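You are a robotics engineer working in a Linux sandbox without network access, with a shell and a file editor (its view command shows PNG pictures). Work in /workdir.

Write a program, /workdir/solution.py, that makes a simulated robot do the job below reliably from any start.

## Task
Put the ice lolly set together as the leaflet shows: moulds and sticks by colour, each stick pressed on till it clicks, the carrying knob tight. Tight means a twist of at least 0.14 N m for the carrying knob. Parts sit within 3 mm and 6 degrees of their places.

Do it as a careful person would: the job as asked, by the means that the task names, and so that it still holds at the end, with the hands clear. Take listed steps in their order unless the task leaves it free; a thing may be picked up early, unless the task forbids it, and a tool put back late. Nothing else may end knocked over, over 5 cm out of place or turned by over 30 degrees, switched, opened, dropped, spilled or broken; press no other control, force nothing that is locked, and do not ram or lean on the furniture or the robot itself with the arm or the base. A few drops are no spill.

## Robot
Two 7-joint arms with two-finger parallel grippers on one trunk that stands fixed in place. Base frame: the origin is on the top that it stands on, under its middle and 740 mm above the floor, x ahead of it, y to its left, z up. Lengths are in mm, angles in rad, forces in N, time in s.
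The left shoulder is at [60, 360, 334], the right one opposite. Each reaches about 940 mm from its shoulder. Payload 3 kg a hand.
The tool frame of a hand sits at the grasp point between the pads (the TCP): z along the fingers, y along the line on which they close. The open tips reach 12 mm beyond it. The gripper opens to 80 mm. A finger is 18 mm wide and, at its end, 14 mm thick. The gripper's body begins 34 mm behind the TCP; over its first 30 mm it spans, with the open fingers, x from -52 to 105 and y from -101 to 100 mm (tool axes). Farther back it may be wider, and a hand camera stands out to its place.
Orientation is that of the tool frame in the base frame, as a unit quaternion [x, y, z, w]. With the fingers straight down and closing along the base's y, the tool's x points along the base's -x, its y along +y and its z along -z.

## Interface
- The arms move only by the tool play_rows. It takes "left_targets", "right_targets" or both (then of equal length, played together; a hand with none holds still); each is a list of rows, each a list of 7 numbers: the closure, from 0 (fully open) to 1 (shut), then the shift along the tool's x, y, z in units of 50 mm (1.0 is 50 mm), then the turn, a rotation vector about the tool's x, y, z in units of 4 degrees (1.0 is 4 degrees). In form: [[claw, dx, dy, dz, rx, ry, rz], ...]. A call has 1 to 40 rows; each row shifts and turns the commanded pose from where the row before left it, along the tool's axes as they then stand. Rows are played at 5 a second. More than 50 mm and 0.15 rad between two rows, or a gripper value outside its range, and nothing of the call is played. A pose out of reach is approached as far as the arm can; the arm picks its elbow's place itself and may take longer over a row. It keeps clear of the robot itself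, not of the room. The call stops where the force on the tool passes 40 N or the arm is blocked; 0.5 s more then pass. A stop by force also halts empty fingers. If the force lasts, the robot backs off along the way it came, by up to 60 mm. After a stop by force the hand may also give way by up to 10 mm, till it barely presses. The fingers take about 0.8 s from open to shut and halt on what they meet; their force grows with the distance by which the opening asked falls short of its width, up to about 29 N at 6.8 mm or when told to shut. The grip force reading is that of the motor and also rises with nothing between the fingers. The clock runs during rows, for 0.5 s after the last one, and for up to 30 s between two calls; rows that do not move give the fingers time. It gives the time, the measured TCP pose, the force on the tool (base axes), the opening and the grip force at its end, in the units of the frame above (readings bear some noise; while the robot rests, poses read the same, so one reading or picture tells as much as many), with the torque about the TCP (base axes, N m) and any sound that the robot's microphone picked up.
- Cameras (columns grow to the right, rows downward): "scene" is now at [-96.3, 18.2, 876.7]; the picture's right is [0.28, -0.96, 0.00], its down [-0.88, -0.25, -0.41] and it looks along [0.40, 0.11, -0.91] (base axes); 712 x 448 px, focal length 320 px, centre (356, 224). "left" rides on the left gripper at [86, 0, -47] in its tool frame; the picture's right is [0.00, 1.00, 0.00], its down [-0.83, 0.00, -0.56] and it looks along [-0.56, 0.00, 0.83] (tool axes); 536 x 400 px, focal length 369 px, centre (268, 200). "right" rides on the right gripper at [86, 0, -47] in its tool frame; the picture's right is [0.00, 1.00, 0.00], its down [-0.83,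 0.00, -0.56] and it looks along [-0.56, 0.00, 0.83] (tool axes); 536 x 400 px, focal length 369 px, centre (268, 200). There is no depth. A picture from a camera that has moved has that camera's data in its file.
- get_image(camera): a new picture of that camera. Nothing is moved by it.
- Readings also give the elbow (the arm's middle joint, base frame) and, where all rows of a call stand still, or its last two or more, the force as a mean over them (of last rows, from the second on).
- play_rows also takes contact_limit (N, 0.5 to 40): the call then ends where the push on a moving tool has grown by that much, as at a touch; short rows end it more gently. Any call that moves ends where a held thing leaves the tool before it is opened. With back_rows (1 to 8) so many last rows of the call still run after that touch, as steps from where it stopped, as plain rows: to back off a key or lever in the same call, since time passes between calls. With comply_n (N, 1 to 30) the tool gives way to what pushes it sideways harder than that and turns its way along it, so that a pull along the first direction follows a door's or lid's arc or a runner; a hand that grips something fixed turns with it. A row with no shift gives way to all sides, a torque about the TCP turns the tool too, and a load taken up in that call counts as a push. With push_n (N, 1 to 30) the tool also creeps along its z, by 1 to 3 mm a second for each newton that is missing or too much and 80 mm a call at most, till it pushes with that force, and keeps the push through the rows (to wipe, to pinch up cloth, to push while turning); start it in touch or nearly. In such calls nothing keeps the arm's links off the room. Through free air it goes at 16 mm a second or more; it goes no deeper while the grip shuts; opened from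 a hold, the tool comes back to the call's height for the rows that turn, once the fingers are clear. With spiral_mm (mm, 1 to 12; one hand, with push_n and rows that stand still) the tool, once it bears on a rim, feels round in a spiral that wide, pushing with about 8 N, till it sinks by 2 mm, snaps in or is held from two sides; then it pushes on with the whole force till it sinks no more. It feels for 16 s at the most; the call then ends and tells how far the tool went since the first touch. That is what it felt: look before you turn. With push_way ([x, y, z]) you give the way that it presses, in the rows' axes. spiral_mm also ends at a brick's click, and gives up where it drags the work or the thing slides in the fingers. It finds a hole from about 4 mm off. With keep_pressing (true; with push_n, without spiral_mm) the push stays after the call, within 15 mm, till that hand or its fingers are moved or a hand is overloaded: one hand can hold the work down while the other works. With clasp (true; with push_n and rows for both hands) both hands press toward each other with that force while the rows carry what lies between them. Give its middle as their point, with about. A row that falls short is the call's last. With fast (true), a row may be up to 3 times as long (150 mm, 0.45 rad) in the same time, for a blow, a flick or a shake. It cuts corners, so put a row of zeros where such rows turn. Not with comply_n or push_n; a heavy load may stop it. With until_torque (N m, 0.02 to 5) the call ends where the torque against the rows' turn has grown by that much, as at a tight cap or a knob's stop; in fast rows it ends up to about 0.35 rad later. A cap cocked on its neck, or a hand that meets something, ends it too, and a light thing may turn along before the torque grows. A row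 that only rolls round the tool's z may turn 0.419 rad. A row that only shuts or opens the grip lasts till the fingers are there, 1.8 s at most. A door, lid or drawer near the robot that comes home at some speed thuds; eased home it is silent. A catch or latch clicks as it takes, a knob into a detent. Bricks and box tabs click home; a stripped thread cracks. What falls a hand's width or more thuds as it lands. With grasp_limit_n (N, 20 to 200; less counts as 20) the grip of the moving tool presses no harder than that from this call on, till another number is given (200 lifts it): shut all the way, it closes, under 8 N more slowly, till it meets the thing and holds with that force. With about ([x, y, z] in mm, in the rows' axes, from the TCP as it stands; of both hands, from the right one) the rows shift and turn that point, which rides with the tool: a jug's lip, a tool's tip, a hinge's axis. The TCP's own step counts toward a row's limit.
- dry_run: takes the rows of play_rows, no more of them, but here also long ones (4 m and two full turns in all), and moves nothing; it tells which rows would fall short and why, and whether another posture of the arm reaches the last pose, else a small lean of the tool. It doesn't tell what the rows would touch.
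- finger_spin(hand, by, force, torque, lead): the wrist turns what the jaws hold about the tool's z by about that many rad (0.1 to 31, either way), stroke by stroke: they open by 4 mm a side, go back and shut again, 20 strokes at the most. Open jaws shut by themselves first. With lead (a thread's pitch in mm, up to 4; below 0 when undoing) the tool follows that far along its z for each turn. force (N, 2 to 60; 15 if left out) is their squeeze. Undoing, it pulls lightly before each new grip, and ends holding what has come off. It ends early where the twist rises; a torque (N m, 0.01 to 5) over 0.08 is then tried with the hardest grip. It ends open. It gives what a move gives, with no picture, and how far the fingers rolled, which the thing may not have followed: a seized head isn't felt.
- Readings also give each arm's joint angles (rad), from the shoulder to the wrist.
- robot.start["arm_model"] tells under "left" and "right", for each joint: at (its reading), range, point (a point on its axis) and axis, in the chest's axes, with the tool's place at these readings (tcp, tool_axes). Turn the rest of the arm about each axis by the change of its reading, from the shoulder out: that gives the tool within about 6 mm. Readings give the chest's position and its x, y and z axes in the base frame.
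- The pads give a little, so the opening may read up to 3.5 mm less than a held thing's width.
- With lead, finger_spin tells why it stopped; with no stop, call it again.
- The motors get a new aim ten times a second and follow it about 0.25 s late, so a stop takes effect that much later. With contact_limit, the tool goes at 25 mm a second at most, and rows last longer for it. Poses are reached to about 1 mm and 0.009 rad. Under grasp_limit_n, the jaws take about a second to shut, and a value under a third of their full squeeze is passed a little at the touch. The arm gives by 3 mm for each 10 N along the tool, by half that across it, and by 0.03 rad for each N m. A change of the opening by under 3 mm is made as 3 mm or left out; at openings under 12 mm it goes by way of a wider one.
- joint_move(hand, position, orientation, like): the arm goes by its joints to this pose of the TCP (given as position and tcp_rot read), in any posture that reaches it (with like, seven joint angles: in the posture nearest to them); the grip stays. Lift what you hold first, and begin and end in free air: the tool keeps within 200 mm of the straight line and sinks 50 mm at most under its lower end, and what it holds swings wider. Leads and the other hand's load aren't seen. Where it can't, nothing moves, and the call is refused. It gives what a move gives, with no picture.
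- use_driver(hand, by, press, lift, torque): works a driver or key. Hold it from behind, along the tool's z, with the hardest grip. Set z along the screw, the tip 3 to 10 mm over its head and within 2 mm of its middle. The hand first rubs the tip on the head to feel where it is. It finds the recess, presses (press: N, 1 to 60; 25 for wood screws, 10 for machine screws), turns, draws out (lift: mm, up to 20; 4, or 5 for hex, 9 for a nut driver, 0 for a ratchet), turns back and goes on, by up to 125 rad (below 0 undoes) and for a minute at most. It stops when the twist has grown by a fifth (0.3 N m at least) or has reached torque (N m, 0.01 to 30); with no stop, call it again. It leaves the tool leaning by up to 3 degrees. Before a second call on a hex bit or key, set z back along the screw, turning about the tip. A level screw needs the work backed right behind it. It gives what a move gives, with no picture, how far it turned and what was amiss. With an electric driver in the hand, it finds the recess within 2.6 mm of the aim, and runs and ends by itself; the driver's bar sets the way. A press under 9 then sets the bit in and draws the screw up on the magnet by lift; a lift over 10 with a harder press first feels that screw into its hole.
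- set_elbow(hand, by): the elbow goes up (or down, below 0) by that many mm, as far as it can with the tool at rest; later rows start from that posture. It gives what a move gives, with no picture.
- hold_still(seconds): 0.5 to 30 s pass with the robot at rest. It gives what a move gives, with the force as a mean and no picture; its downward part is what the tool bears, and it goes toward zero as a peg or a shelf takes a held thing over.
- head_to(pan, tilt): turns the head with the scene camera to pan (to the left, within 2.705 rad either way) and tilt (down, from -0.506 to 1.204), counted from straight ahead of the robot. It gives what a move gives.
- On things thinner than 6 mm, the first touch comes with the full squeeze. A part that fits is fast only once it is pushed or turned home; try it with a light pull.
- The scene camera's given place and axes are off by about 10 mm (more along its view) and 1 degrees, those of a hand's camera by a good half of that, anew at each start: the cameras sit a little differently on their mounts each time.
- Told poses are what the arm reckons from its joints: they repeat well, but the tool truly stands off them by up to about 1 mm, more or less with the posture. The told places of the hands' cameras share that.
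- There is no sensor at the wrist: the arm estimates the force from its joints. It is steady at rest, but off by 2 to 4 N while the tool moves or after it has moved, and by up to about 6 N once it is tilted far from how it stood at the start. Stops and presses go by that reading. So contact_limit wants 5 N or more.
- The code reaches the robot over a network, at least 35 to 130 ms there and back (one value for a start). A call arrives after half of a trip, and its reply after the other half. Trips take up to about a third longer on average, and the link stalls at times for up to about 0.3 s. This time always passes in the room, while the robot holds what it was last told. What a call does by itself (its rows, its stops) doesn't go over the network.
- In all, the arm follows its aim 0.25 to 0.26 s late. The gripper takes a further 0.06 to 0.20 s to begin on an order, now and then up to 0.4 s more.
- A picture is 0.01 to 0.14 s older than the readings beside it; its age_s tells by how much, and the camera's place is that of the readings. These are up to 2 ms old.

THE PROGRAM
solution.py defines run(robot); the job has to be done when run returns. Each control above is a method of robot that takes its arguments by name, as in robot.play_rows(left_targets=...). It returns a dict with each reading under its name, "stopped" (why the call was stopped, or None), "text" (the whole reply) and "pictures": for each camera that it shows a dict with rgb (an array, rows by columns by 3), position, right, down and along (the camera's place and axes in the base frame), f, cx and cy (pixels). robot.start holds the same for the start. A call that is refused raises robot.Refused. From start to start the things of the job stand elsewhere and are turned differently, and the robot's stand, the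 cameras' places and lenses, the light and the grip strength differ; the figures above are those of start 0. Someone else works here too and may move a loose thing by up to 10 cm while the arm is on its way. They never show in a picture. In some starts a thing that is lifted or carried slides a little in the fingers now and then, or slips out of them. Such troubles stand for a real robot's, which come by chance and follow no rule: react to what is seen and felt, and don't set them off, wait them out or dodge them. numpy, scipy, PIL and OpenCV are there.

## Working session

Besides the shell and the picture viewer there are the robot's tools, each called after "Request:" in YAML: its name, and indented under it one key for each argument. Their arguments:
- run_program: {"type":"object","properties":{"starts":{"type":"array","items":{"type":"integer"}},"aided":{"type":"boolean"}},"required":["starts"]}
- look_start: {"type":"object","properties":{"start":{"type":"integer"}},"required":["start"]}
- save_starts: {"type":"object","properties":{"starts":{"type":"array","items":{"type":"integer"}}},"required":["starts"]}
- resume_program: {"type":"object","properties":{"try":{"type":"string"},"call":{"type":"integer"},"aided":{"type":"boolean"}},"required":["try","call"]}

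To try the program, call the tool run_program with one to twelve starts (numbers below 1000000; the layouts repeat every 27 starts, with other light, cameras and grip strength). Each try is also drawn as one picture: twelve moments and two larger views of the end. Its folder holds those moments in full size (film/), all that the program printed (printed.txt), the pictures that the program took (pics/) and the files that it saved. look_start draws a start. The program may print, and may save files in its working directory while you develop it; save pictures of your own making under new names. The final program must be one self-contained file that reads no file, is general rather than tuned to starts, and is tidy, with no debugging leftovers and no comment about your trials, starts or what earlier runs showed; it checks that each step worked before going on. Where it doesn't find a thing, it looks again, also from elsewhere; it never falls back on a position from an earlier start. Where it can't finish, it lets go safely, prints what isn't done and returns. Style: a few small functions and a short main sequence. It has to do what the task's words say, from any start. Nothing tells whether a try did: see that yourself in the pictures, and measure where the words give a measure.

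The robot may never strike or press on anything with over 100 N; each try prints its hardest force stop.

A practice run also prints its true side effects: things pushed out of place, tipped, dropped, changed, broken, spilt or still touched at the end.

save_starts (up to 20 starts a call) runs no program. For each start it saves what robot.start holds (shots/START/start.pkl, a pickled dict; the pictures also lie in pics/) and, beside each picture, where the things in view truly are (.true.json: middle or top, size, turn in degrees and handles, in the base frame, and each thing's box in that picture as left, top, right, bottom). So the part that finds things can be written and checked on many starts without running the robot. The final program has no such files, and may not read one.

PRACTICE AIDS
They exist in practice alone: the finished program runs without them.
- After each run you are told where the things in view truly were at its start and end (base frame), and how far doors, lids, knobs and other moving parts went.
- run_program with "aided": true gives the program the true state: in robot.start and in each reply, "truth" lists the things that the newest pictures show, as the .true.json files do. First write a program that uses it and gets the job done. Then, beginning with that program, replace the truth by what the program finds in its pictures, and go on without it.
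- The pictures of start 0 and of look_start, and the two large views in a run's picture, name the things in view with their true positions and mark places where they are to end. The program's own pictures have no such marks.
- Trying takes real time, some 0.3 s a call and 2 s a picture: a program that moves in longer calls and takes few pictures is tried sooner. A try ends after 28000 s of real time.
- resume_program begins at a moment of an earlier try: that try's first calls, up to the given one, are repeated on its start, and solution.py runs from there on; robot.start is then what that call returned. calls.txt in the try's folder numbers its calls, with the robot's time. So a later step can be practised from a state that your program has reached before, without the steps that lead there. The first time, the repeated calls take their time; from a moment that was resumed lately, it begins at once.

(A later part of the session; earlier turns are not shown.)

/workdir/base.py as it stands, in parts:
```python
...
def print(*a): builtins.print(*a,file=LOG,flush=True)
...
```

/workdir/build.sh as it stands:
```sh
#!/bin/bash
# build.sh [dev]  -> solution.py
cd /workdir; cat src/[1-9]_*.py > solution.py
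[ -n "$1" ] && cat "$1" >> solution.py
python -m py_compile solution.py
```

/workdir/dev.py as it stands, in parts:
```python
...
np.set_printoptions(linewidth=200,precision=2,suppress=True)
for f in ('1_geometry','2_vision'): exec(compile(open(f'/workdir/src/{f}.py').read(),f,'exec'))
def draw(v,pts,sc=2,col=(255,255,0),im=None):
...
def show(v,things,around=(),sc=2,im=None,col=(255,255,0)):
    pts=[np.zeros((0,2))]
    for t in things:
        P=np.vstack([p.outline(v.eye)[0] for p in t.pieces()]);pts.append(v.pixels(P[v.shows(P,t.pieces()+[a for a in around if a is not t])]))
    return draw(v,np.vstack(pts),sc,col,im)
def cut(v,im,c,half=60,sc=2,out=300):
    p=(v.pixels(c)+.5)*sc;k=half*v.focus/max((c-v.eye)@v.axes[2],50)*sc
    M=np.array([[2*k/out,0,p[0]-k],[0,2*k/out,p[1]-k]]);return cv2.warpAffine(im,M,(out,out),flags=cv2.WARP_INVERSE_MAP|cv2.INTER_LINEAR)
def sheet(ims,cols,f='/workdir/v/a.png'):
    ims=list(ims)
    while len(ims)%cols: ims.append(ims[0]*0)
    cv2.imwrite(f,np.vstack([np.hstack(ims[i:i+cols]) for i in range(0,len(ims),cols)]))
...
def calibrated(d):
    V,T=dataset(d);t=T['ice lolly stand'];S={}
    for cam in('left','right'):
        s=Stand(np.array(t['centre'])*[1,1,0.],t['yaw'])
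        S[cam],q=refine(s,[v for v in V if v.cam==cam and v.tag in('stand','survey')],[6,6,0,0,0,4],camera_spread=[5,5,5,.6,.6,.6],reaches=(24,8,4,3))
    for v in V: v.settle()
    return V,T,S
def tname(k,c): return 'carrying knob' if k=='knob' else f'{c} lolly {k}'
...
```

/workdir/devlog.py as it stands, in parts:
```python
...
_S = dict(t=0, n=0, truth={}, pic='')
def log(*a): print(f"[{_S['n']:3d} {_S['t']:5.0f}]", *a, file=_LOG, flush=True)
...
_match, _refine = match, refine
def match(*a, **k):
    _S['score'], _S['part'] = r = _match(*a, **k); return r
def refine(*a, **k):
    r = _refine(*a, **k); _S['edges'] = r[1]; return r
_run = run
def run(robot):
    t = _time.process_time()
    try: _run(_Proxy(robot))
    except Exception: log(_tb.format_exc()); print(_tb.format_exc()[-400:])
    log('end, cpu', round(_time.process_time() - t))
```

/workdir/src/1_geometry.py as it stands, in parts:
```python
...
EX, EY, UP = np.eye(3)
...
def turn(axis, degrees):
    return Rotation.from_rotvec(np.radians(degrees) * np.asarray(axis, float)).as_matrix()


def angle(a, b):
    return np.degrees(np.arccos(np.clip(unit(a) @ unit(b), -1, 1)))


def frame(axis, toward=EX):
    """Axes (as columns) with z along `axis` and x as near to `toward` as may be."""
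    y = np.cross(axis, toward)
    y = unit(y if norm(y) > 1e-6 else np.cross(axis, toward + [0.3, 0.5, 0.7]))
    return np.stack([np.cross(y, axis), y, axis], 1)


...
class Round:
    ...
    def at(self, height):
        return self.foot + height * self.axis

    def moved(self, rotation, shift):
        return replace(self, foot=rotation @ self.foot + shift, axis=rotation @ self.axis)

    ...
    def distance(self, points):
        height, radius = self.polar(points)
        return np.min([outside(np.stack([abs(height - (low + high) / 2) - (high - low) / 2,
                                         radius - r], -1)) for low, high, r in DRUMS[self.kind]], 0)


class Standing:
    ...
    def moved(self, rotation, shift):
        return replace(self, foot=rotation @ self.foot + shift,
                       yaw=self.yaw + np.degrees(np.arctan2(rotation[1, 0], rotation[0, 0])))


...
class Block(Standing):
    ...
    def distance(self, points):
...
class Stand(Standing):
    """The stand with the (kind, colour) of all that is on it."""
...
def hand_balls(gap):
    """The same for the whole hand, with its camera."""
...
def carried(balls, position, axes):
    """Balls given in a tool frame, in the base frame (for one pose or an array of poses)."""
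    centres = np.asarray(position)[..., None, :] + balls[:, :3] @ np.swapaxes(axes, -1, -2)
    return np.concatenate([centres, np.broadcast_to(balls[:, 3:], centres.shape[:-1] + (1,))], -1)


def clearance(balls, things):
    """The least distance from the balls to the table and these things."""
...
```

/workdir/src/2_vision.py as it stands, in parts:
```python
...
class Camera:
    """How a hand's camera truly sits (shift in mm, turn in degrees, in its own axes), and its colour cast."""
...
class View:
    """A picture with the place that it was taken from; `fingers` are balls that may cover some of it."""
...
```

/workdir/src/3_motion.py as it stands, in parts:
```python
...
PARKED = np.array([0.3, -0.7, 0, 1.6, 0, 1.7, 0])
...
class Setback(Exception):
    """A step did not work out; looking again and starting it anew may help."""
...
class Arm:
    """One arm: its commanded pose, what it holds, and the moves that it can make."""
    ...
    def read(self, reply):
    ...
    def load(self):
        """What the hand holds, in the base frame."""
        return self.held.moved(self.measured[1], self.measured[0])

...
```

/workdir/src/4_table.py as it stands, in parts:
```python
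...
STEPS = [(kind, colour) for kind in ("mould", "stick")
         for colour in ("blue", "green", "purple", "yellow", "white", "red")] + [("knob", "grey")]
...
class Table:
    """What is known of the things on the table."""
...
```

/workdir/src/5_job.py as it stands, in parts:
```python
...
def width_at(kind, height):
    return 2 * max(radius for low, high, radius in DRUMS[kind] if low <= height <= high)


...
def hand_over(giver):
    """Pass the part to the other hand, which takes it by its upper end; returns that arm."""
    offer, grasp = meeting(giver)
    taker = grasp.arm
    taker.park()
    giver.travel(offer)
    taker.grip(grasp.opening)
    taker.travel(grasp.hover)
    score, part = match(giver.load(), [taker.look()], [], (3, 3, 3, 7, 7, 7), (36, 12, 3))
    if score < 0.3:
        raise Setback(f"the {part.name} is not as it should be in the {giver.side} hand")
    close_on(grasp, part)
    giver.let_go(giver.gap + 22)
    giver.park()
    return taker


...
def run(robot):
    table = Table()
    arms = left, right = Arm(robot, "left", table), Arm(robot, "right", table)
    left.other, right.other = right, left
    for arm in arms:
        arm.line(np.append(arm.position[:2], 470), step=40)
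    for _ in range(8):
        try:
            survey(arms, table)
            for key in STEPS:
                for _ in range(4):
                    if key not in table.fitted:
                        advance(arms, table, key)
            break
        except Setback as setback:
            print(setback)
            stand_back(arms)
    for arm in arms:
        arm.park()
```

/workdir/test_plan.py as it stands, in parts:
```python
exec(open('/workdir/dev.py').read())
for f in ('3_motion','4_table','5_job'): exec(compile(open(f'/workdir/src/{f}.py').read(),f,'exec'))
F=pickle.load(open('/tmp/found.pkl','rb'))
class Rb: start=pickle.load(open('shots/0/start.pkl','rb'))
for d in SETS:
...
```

```bash
cd /workdir; cat mont.py; python mont.py v/a.png 2 1 runs/015_start3/pics/038_right.png runs/015_start3/pics/042_right.png
```

```text
import cv2,numpy as np,sys
# mont.py out cols scale files...
out,cols,sc=sys.argv[1],int(sys.argv[2]),float(sys.argv[3])
ims=[]
for f in sys.argv[4:]:
    im=cv2.imread(f); im=cv2.resize(im,None,fx=sc,fy=sc,interpolation=cv2.INTER_CUBIC if sc>1 else cv2.INTER_AREA)
    cv2.putText(im,f.split('/')[-1][:-4],(3,14),0,.5,(255,255,0),1); ims.append(im)
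h=max(i.shape[0] for i in ims);w=max(i.shape[1] for i in ims)
ims=[cv2.copyMakeBorder(i,0,h-i.shape[0],0,w-i.shape[1],0) for i in ims]
while len(ims)%cols: ims.append(ims[0]*0)
cv2.imwrite(out,np.vstack([np.hstack(ims[i:i+cols]) for i in range(0,len(ims),cols)]))
```

View /workdir/v/a.png

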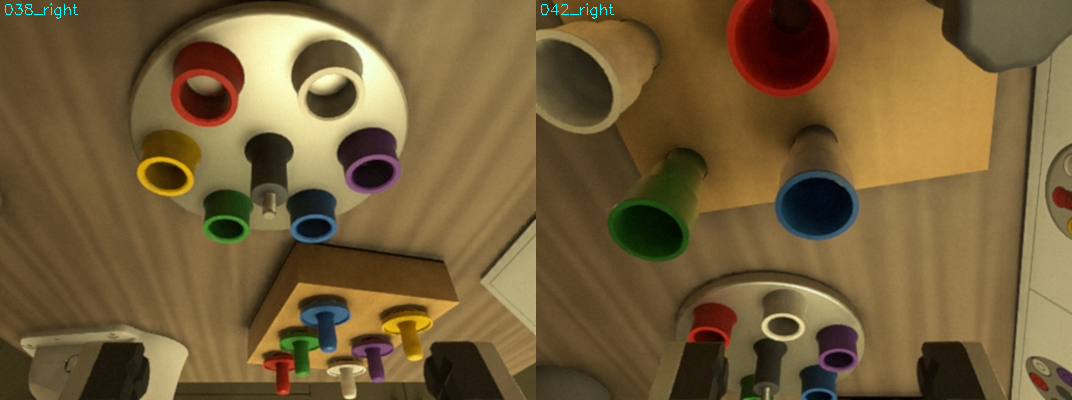

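```bash
cd /workdir; python mont.py v/a.png 1 1.5 runs/015_start3/pics/050_right.png; sed -n 30,42p runs/015_start3/calls.txt
```

```text
30 48.0 s get_image
31 61.4 s play_rows
32 63.2 s joint_move
33 63.3 s get_image
34 64.5 s play_rows
35 66.5 s play_rows
36 68.2 s play_rows
37 69.7 s play_rows
38 72.1 s joint_move
39 72.2 s get_image
40 73.8 s play_rows
41 79.0 s joint_move
42 79.8 s play_rows
```

View /workdir/v/a.png

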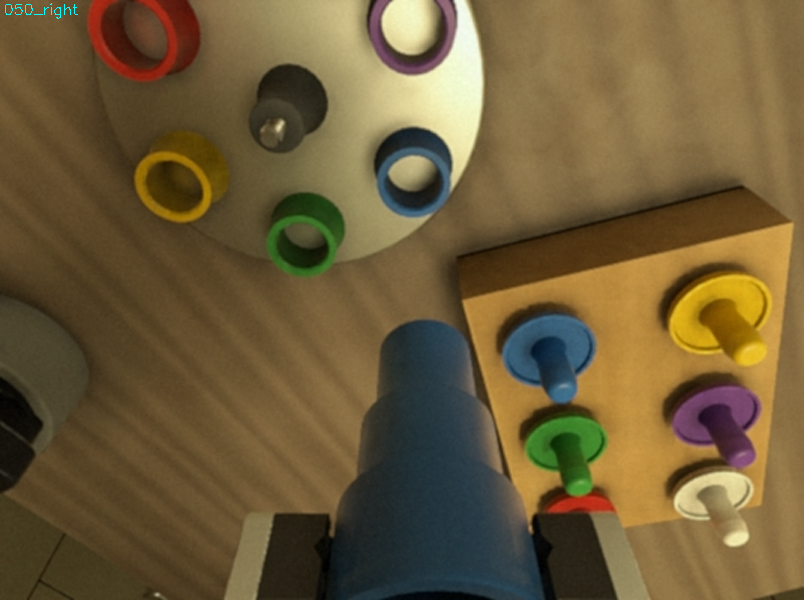

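```bash
cd /workdir; cat runs/015_start3/pics/050_right.json; python - <<'E'
s=open('devlog.py').read()
s=s.replace("""def match(*a, **k):
    _S['score'], _S['part'] = r = _match(*a, **k); return r
def refine(*a, **k):
    r = _refine(*a, **k); _S['edges'] = r[1]; return r
""","""import sys as _sys, dataclasses as _dc
_CASES = []
def _plain(x):
    if isinstance(x, View): return ('View', x.index, x.camera.error.copy(), x.camera.cast, x.fingers.astype(np.float32))
    if _dc.is_dataclass(x): return (type(x).__name__, {f.name: getattr(x, f.name) for f in _dc.fields(x)})
    if isinstance(x, list): return [_plain(y) for y in x]
    return x
def _keep(fn, a, k, r):
    who = _sys._getframe(2).f_code.co_name
    if who not in ('find_part', 'match', 'find_block'):
        _CASES.append(dict(fn=fn, who=who, n=_S['n'], a=_plain(list(a)), k={x: _plain(y) for x, y in k.items()}, r=_plain(list(r)), truth=dict(_S['truth'])))
def match(*a, **k):
    _S['score'], _S['part'] = r = _match(*a, **k); _keep('match', a, k, r); return r
def refine(*a, **k):
    r = _refine(*a, **k); _S['edges'] = r[1]; _keep('refine', a, k, r); return r
_look = Arm.look
def _look2(self):
    v = _look(self); v.index = _S['pics']; _S['pics'] += 1; return v
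Arm.look = _look2
""").replace("pic='')","pics=0)").replace("    log('end, cpu'","    _pk.dump(_CASES, open('cases.pkl', 'wb'))\n    log('end, cpu'")
open('devlog.py','w').write(s)
E
cat >> dev.py <<'E'
def picture(f):
    j=json.load(open(f[:-4]+'.json'));j['rgb']=cv2.imread(f)[:,:,::-1].copy();return j
def cases(d,who=None,fn=None):
    d=glob.glob(f'/workdir/runs/{d}*')[0];P=[f for f in sorted(glob.glob(d+'/pics/*.png'),key=lambda f:int(f.split('/')[-1].split('_')[0])) if '/000_' not in f]
    def un(x):
        if isinstance(x,tuple) and len(x) and isinstance(x[0],str):
            if x[0]=='View':
                v=View(picture(P[x[1]]),Camera(x[2].copy(),x[3],True),x[4].astype(float));v.file=P[x[1]];return v
            if x[0] in('Round','Stand','Block'): return globals()[x[0]](**x[1])
        if isinstance(x,list): return [un(y) for y in x]
        return x
    for c in pickle.load(open(d+'/cases.pkl','rb')):
        if (who is None or c['who'] in who) and (fn is None or c['fn']==fn):
            yield dict(c,a=un(c['a']),k={a:un(b) for a,b in c['k'].items()},r=un(c['r']))
E
sed -i 's/    if score < 0.3:\n        raise Setback(f"the {part.name} is not as it should be in the hand")/X/' src/5_job.py
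python - <<'E'
s=open('/workdir/src/5_job.py').read()
s=s.replace('''    if score < 0.3:
        raise Setback(f"the {part.name} is not as it should be in the hand")''','''    if score < 0.1:
        raise Setback(f"the {part.name} is not as it should be in the hand")''').replace("for _ in range(8):\n        try:\n            survey","for _ in range(2):\n        try:\n            survey")
open('/workdir/src/5_job.py','w').write(s)
E
./build.sh devlog.py
```

```text
{"position": [326.5, 55.1, 263.1], "right": [0.8651, -0.5017, 0.0001], "down": [-0.4152, -0.716, 0.5614], "along": [-0.2816, -0.4856, -0.8276], "f": 369.2, "cx": 268.0, "cy": 200.0, "age_s": 0.04}
```

Request:
run_program:
  starts: [3]
  aided: true

```text
start 3: the program ran to its end; ended at 165 s after 90 calls; force stops 0; side effects: il mould yellow is still touched; picture: runs/016_start3/film.png
truly, at the start (base frame, mm): ice lolly stand middle [252.0, 35.0, 32.0], turned -179.0 degrees; red lolly mould middle [348.0, 293.0, 42.0], turned -95.0 degrees; yellow lolly mould middle [274.0, 369.0, 42.0], turned -95.0 degrees; green lolly mould middle [263.0, 230.0, 42.0], turned -95.0 degrees; blue lolly mould middle [343.0, 223.0, 42.0], turned -95.0 degrees; purple lolly mould middle [354.0, 363.0, 42.0], turned -95.0 degrees; white lolly mould middle [269.0, 300.0, 42.0], turned -95.0 degrees; red lolly stick middle [266.0, -256.0, 46.0], turned -104.0 degrees; yellow lolly stick middle [379.0, -140.0, 46.0], turned -104.0 degrees; green lolly stick middle [284.0, -189.0, 46.0], turned -104.0 degrees; blue lolly stick middle [301.0, -121.0, 46.0], turned -104.0 degrees; purple lolly stick middle [361.0, -208.0, 46.0], turned -104.0 degrees; white lolly stick middle [344.0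, -276.0, 46.0], turned -104.0 degrees; carrying knob middle [418.0, 287.0, 57.0], turned -95.0 degrees; bread crumbs canister middle [800.0, -100.0, 285.0], turned 19.0 degrees; ice lolly set leaflet middle [565.0, 60.0, 133.0], turned -90.0 degrees
truly, at the end (base frame, mm): ice lolly stand middle [251.0, 34.0, 32.0], turned -179.0 degrees; red lolly mould middle [348.0, 293.0, 42.0], turned -95.0 degrees; yellow lolly mould middle [188.0, 33.0, 296.0], turned 25.0 degrees; green lolly mould middle [221.0, -20.0, 50.0], turned -117.0 degrees; blue lolly mould middle [283.0, -19.0, 50.0], turned -109.0 degrees; purple lolly mould middle [313.0, 35.0, 50.0], turned -124.0 degrees; white lolly mould middle [269.0, 300.0, 42.0], turned -95.0 degrees; red lolly stick middle [266.0, -256.0, 46.0], turned -104.0 degrees; yellow lolly stick middle [379.0, -140.0, 46.0], turned -104.0 degrees; green lolly stick middle [284.0, -189.0, 46.0], turned -104.0 degrees; blue lolly stick middle [301.0, -121.0, 46.0], turned -104.0 degrees; purple lolly stick middle [361.0, -208.0, 46.0], turned -104.0 degrees; white lolly stick middle [344.0, -276.0, 46.0], turned -104.0 degrees; carrying knob middle [418.0, 287.0, 57.0], turned -95.0 degrees; stick holder middle [322.0, -198.0, 22.0], turned -104.0 degrees; mould holder middle [343.0, 294.0, 15.0], turned -95.0 degrees
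the yellow mould is not as it should be in the hand
the right arm found no way
~~^^^^^^^^^^^^^^^
  File "solution.py", line 1374, in run
    arm.park()
    ~~~~~~~~^^
  File "solution.py", line 904, in park
    self.travel(Goal(0, *forward(self.side, PARKED)[:2], PARKED))
    ~~~~~~~~~~~^^^^^^^^^^^^^^^^^^^^^^^^^^^^^^^^^^^^^^^^^^^^^^^^^^
  File "solution.py", line 900, in travel
    raise NoWay(f"the {self.side} arm found no way")
<run_path>.NoWay: the right arm found no way
```

```bash
cd /workdir; sed -n '17,200p' runs/016_start3/log.txt | grep -v '^      [a-z]' | cut -c1-220 | head -70
cat > showcases.py <<'E'
exec(open('/workdir/dev.py').read())
# showcases.py run who fn [from to]
d,who,fn=sys.argv[1:4];lo,hi=(map(int,sys.argv[4:6]) if len(sys.argv)>4 else (0,9999))
ims=[]
for c in cases(d,who.split(','),fn):
    if not lo<=c['n']<=hi: continue
    g,V=c['a'][:2];around=c['a'][2] if fn=='match' else (c['a'][3] if len(c['a'])>3 else [])
    t,sc=(c['r'][1],c['r'][0]) if fn=='match' else c['r']
    v=V[0];im=show(v,[g],around,col=(0,0,255));im=show(v,[t],around,im=im)
    im=cut(v,im,t.middle,half=50 if fn=='match' else 110,out=400) if len(sys.argv)<7 else cv2.resize(im,(536,400),interpolation=cv2.INTER_AREA)
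    cv2.putText(im,f"{c['n']} {c['who']} {sc:.2f}",(3,14),0,.5,(255,255,255),1);ims.append(im)
print(len(ims));sheet(ims[:12],min(4 if len(sys.argv)<7 else 3,len(ims)))
E
python showcases.py 016 aim match
```

```text
[ 30    48] advance ======== ('mould', 'blue')
[ 30    48] choose_grasp -> right h66 pitch 0 open 55 cost 0.7 z [ -0.1  -0.  -10. ] 
[ 33    62] see_again -> blue mould mid [342.  222.7  41.2] tilt 1.5 | err [-1.  -0.3 -0.8] true tilt 0 score 0.55 
[ 36    67] close_on -> gap 37.2 at [341.8 222.1  69.8] 
[ 39    71] see_stand -> [251.5  34.8   0.1] 180.6 | err [-0.5 -0.2] -0.4 edges 0.72 
[ 40    73] aim -> held [-1.4  0.9 63.9] [  2.2  -0.7 -57.3] score 0.43 blue mould mid [283.8 -19.1 190. ] tilt 2.2 | err [-0.2 -1.1  2. ] true tilt 2 
[ 41    73] see_stand -> [251.2  34.5   0.2] 180.6 | err [-0.8 -0.5] -0.4 edges 0.65 
[ 42    74] aim -> held [-0.2  0.4 62.8] [  0.6  -0.5 -57.3] score 0.26 blue mould mid [282.8 -18.2  85. ] tilt 1.6 | err [-0.2 -0.2  3. ] true tilt 1 
[ 43    77]     play_rows right {'push_n': 9} [283.1 -19.2  78.7] gap 37.2 F [ 1.  -0.2  2.1]  
[ 43    77] press -> 3.6 
[ 46    80] see_stand -> [251.4  34.7   0.1] 180.6 | err [-0.6 -0.3] -0.4 edges 0.67 
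[ 46    80] check_seat -> True score 0.59 blue mould mid [282.9 -18.9  50.2] tilt 1.4 | err [-0.1  0.1  0.2] true tilt 0 
[ 46    80] advance ======== ('mould', 'green')
[ 46    80] choose_grasp -> right h66 pitch 0 open 55 cost 0.6 z [ -0.   -0.1 -10. ] 
[ 49    84] see_again -> green mould mid [262.4 229.1  41.4] tilt 1.6 | err [-0.6 -0.9 -0.6] true tilt 0 score 0.55 
[ 52    89] close_on -> gap 37.2 at [262.2 228.1  70.1] 
[ 55    92] see_stand -> [251.2  34.3   0.2] 180.3 | err [-0.8 -0.7] -0.7 edges 0.70 
[ 56    94] aim -> held [-1.6  0.  64. ] [  2.2   0.1 -57.3] score 0.39 green mould mid [220.8 -19.5 189.8] tilt 2.3 | err [-1.2 -0.5  1.8] true tilt 2 
[ 57    94] see_stand -> [251.4  34.5   1.1] 180.2 | err [-0.6 -0.5] -0.8 edges 0.57 
[ 58    96] aim -> held [ 0.3 -0.4 63.4] [  0.5   0.3 -57.3] score 0.26 green mould mid [220.5 -18.9  85.9] tilt 1.6 | err [-0.5  0.1  2.9] true tilt 1 
[ 59    99]     play_rows right {'push_n': 9} [220.1 -19.6  83.3] gap 37.2 F [ 1.5 -0.3  0.6]  
[ 59    99] press -> 7.6 
[ 60   116]     play_rows right {'push_n': 9, 'spiral_mm': 3} [221.  -20.3  75.4] gap 35.7 F [-1.7  0.8  8.6]  
[ 60   116]        {'t': 116.3, 'the right tool went since the first touch': [0.6, -1.1, -2.6]}
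[ 63   119] see_stand -> [251.1  33.8   0.7] 180.5 | err [ 0.1 -0.2] -0.5 edges 0.67 
[ 63   119] check_seat -> True score 0.59 green mould mid [220.7 -20.2  49.4] tilt 0.9 | err [-0.3 -0.2 -0.6] true tilt 0 
[ 63   119] advance ======== ('mould', 'purple')
[ 63   119] choose_grasp -> right h66 pitch 0 open 55 cost 0.9 z [  0.2   0.3 -10. ] 
[ 66   125] see_again -> purple mould mid [353.5 362.2  41.7] tilt 1.4 | err [-0.5 -0.8 -0.3] true tilt 0 score 0.53 
[ 69   130] close_on -> gap 37.2 at [353.  361.7  70.3] 
[ 72   135] see_stand -> [250.8  33.9   0.7] 180.9 | err [-0.2 -0.1] -0.1 edges 0.62 
[ 73   137] aim -> held [ 0.5  0.9 62.2] [  1.5  -0.7 -57.3] score 0.31 purple mould mid [314.6  35.2 191.8] tilt 1.4 | err [0.6 0.2 4.8] true tilt 1 
[ 74   137] see_stand -> [250.5  33.8   0. ] 180.7 | err [-0.5 -0.2] -0.3 edges 0.58 
[ 75   138] aim -> held [ 0.8  0.7 62.4] [  1.1  -0.7 -57.3] score 0.30 purple mould mid [313.   35.1  84.9] tilt 0.2 | err [1.  0.1 3.9] true tilt 0 
[ 76   141]     play_rows right {'push_n': 9} [311.8  33.3  78.4] gap 37.2 F [-0.5 -1.5  6.8]  
[ 76   141] press -> 3.7 
[ 79   144] see_stand -> [250.9  34.    0.8] 180.6 | err [-0.1  0. ] -0.4 edges 0.58 
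[ 79   144] check_seat -> True score 0.56 purple mould mid [312.5  34.6  50.3] tilt 1.2 | err [-0.5 -0.4  0.3] true tilt 0 
[ 79   144] advance ======== ('mould', 'yellow')
[ 79   144] choose_grasp -> right h66 pitch -15 open 55 cost 1.2 z [-2.3  0.  -9.7] (3s)
[ 82   152] see_again -> yellow mould mid [274.3 368.9  42.7] tilt 0.4 | err [ 0.3 -0.1  0.7] true tilt 0 score 0.50 
[ 85   156] close_on -> gap 37.6 at [274.3 368.8  71.5] 
[ 89   163] !! aim the yellow mould is not as it should be in the hand
[ 90   165] !! survey the right arm found no way
[ 90   165] Traceback (most recent call last):
  File "solution.py", line 1459, in run
    try: _run(_Proxy(robot))
         ~~~~^^^^^^^^^^^^^^^
  File "solution.py", line 1374, in run
    arm.park()
    ~~~~~~~~^^
  File "solution.py", line 904, in park
    self.travel(Goal(0, *forward(self.side, PARKED)[:2], PARKED))
    ~~~~~~~~~~~^^^^^^^^^^^^^^^^^^^^^^^^^^^^^^^^^^^^^^^^^^^^^^^^^^
  File "solution.py", line 900, in travel
    raise NoWay(f"the {self.side} arm found no way")
<run_path>.NoWay: the right arm found no way

[ 90   165] end, cpu 22
7
```

View /workdir/v/a.png

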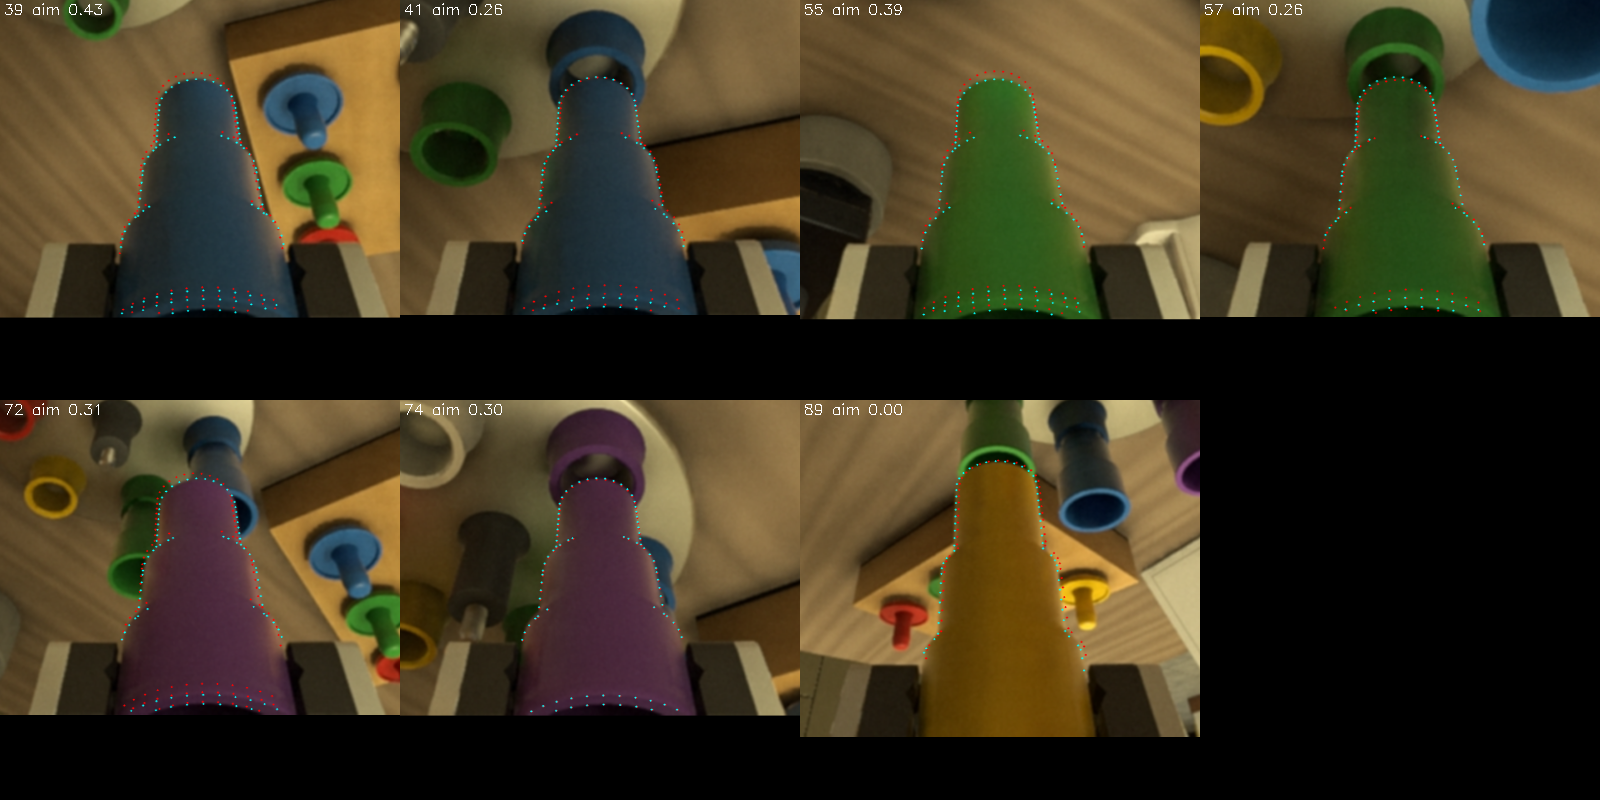

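```bash
cd /workdir; cat > /tmp/a.py <<'E'
exec(open('/workdir/dev.py').read())
acc={};ims=[]
for c in cases('016',['aim'],'match'):
    g,V,around=c['a'][:3];t=c['truth'][tname(*g.key)]
    p=replace(c['r'][1],axis=UP*1.);p.foot=np.array(t['centre'])-UP*37.5
    print(c['n'],t['centre'],t['tilt'],g.middle,c['r'][1].middle,t['foot_top_z'])
    if c['n'] in(39,55,72,89):
        p=g;v=V[0];ims.append(cut(v,show(v,[p],around,sc=4),p.at(25),half=32,sc=4,out=500))
sheet(ims,2)
E
python /tmp/a.py
```

```text
39 [284.0, -18.0, 188.0] 2 [283.32 -19.05 187.81] [283.8  -19.11 189.95] [150.0, 226.0]
41 [283.0, -18.0, 82.0] 1 [283.11 -18.54  83.87] [282.85 -18.24  85.02] [44.0, 120.0]
55 [222.0, -19.0, 188.0] 2 [220.99 -19.27 187.69] [220.79 -19.5  189.84] [150.0, 226.0]
57 [221.0, -19.0, 83.0] 1 [220.02 -19.49  85.26] [220.54 -18.86  85.94] [45.0, 121.0]
72 [314.0, 35.0, 187.0] 1 [313.31  34.42 187.94] [314.64  35.24 191.77] [149.0, 225.0]
74 [312.0, 35.0, 81.0] 0 [313.02  34.91  85.1 ] [313.04  35.11  84.94] [43.0, 118.0]
89 [188.0, 33.0, 186.0] 1 [188.38  33.04 187.24] [187.92  32.34 187.59] [148.0, 224.0]
```

View /workdir/v/a.png

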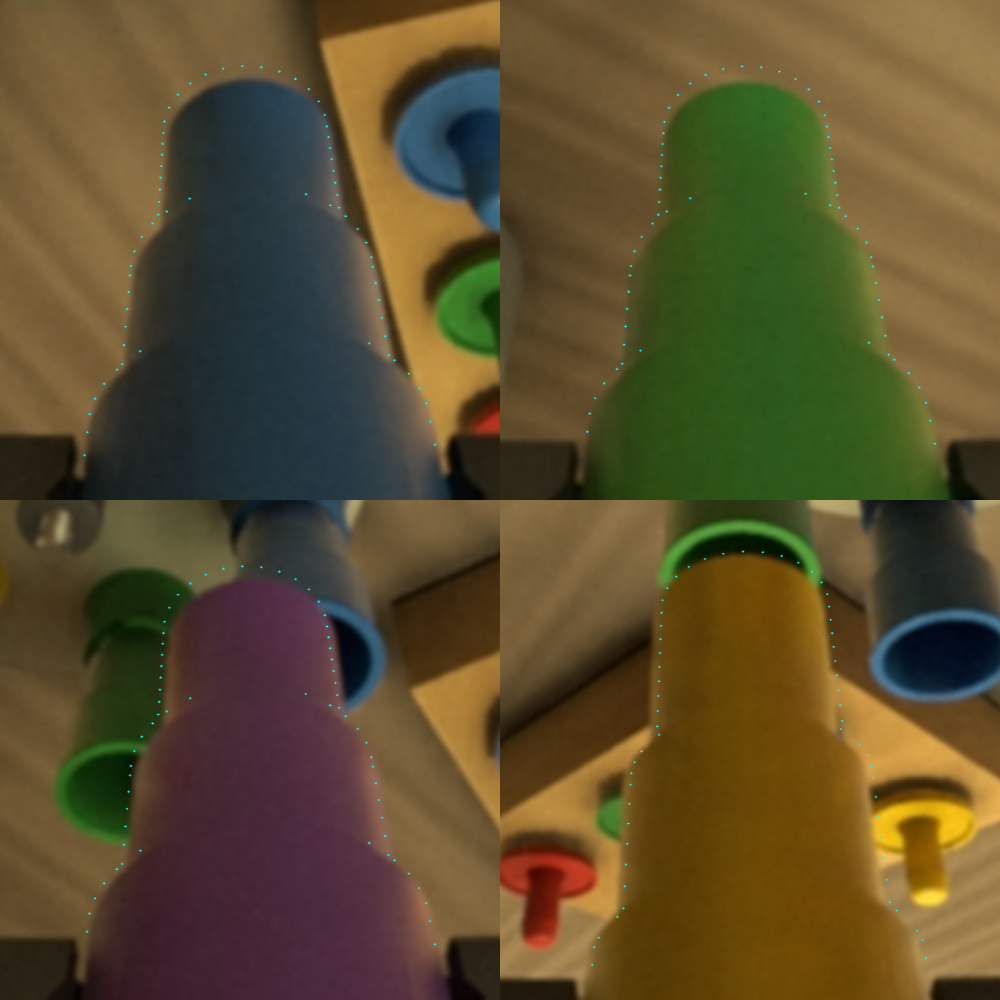

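```bash
cd /workdir; ls /tmp/found.pkl; cat > /tmp/b.py <<'E'
exec(open('/workdir/dev.py').read())
for f in ('3_motion','4_table','5_job'): exec(compile(open(f'/workdir/src/{f}.py').read(),f,'exec'))
F=pickle.load(open('/tmp/found.pkl','rb'))
class Rb: start=pickle.load(open('shots/0/start.pkl','rb'))
ims=[]
for d,keys in (('014_start38',[('stick','blue'),('knob','grey')]),('014_start45',[('stick','red'),('knob','grey')]),('014_start22',[('knob','grey')])):
    V,T,S=calibrated(d);t=T['ice lolly stand'];B,found=F[d]
    for key in keys:
        tb=Table();tb.stand=Stand(np.array(t['centre'])*[1,1,0.],t['yaw'],tuple(STEPS[:STEPS.index(key)]));tb.leaflet=B[2];tb.holders=B[:2];tb.loose={p.key:p for p in found if p.key not in tb.fitted}
        arms=L,R=Arm(Rb,'left',tb),Arm(Rb,'right',tb);L.other,R.other=R,L;L.posture=R.posture=PARKED
        p=tb.loose[key];print(d,key,p.middle,p.axis,T[tname(*key)]['centre'],T[tname(*key)]['tilt'])
        for v in [v for v in V if v.tag==tname(*key)][:2]: ims.append(cut(v,show(v,[p],tb.things(but=key)),p.middle,half=110,out=320))
        things=tb.things(but=key);res=[]
        for h in (8,12,17,22,27,32,42,50,64,75):
          best=(-99,)
          for pitch in range(-180,91,15):
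            for roll in range(0,360,15):
                axes=frame(-p.axis)@turn(UP,roll)@turn(EY,pitch)
                if axes[2,2]>-.55: continue
                gap=width_at(p.kind,h)+10
                hand=carried(hand_balls(gap),p.at(h),axes)
                own=clearance(hand+[0,0,1000,0],[p.moved(np.eye(3),UP*1000)]) if 0 else p.distance(hand[:,:3]).__sub__(hand[:,3]).min()
                c=min(clearance(hand,things),own+3)
                if c>best[0]: best=(round(c,1),pitch,round(angle(axes[:,2],-UP)),round(own,1),round(p.at(h)[2]))
          res.append((h,*map(float,best)))
        print('   ',res)
sheet(ims,5)
E
python /tmp/b.py
```

```text
/tmp/found.pkl
014_start38 ('stick', 'blue') [287.89 -10.92  24.35] [-0.87  0.03 -0.49] [288.0, -11.0, 24.0] 119
    [(8, -8.1, -135.0, 47.0, 5.0, 39.0), (12, -9.2, -120.0, 3.0, 5.0, 37.0), (17, -4.9, -105.0, 22.0, 5.0, 34.0), (22, -5.1, -75.0, 55.0, 1.8, 32.0), (27, -5.7, 90.0, 43.0, -0.5, 30.0), (32, -2.5, -90.0, 43.0, -5.5, 27.0), (42, -2.3, -75.0, 48.0, 5.0, 22.0), (50, -2.1, -90.0, 34.0, -5.0, 18.0), (64, -8.3, -105.0, 22.0, 4.1, 12.0), (75, -10.5, -90.0, 29.0, 5.0, 6.0)]
014_start38 ('knob', 'grey') [511.12 370.86  23.51] [ 0.95  0.26 -0.19] [511.0, 370.0, 24.0] 100
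    [(8, -0.8, -105.0, 6.0, 5.0, 30.0), (12, -1.6, -105.0, 6.0, 5.0, 29.0), (17, -2.5, -105.0, 6.0, 5.0, 28.0), (22, -3.4, -105.0, 6.0, 5.0, 27.0), (27, -4.4, -105.0, 6.0, 5.0, 26.0), (32, -5.3, -105.0, 6.0, 5.0, 25.0), (42, -3.2, -120.0, 21.0, 5.0, 23.0), (50, -2.9, -120.0, 21.0, -2.1, 22.0), (64, 1.1, -120.0, 20.0, 5.0, 19.0), (75, -6.6, -105.0, 20.0, 5.0, 17.0)]
014_start45 ('stick', 'red') [ 201.91 -343.64   17.8 ] [-0.9  0.2  0.4] [202.0, -343.0, 18.0] 65
    [(8, -7.2, 60.0, 7.0, 0.3, 6.0), (12, -5.6, 60.0, 7.0, 0.1, 8.0), (17, -3.6, 60.0, 7.0, 0.3, 10.0), (22, -1.6, 60.0, 7.0, -0.8, 12.0), (27, 0.2, 75.0, 9.0, -1.8, 14.0), (32, -2.2, -30.0, 36.0, -5.2, 16.0), (42, 6.0, -60.0, 7.0, 5.0, 20.0), (50, -1.6, -60.0, 26.0, -4.6, 23.0), (64, 8.0, 90.0, 28.0, 5.0, 28.0), (75, 8.0, 90.0, 39.0, 5.0, 33.0)]
014_start45 ('knob', 'grey') [426.54 259.71  32.25] [ 0.64 -0.76  0.14] [427.0, 259.0, 31.0] 81
    [(8, -4.0, -75.0, 10.0, 5.0, 28.0), (12, -3.5, 75.0, 10.0, 5.0, 28.0), (17, -2.8, 75.0, 10.0, 5.0, 29.0), (22, -2.1, 75.0, 10.0, 5.0, 30.0), (27, -1.4, 75.0, 10.0, 5.0, 30.0), (32, -0.7, 75.0, 10.0, 5.0, 31.0), (42, 0.7, -75.0, 10.0, 5.0, 32.0), (50, 2.2, -75.0, 10.0, 0.2, 33.0), (64, 7.4, -60.0, 23.0, 5.0, 35.0), (75, 8.0, -60.0, 23.0, 5.0, 37.0)]
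014_start22 ('knob', 'grey') [410.18 297.79  25.64] [ 0.91  0.37 -0.2 ] [410.0, 299.0, 25.0] 102
    [(8, 1.7, -105.0, 6.0, 5.0, 32.0), (12, 1.0, -105.0, 6.0, 5.0, 31.0), (17, -0.0, -105.0, 6.0, 5.0, 30.0), (22, -1.0, -105.0, 6.0, 5.0, 29.0), (27, -2.0, -105.0, 6.0, 5.0, 28.0), (32, -3.0, -105.0, 6.0, 5.0, 27.0), (42, -4.3, -90.0, 12.0, 5.0, 25.0), (50, -4.2, -45.0, 56.0, -2.0, 24.0), (64, 3.2, -120.0, 19.0, 5.0, 21.0), (75, 3.8, -105.0, 6.0, 5.0, 19.0)]
```

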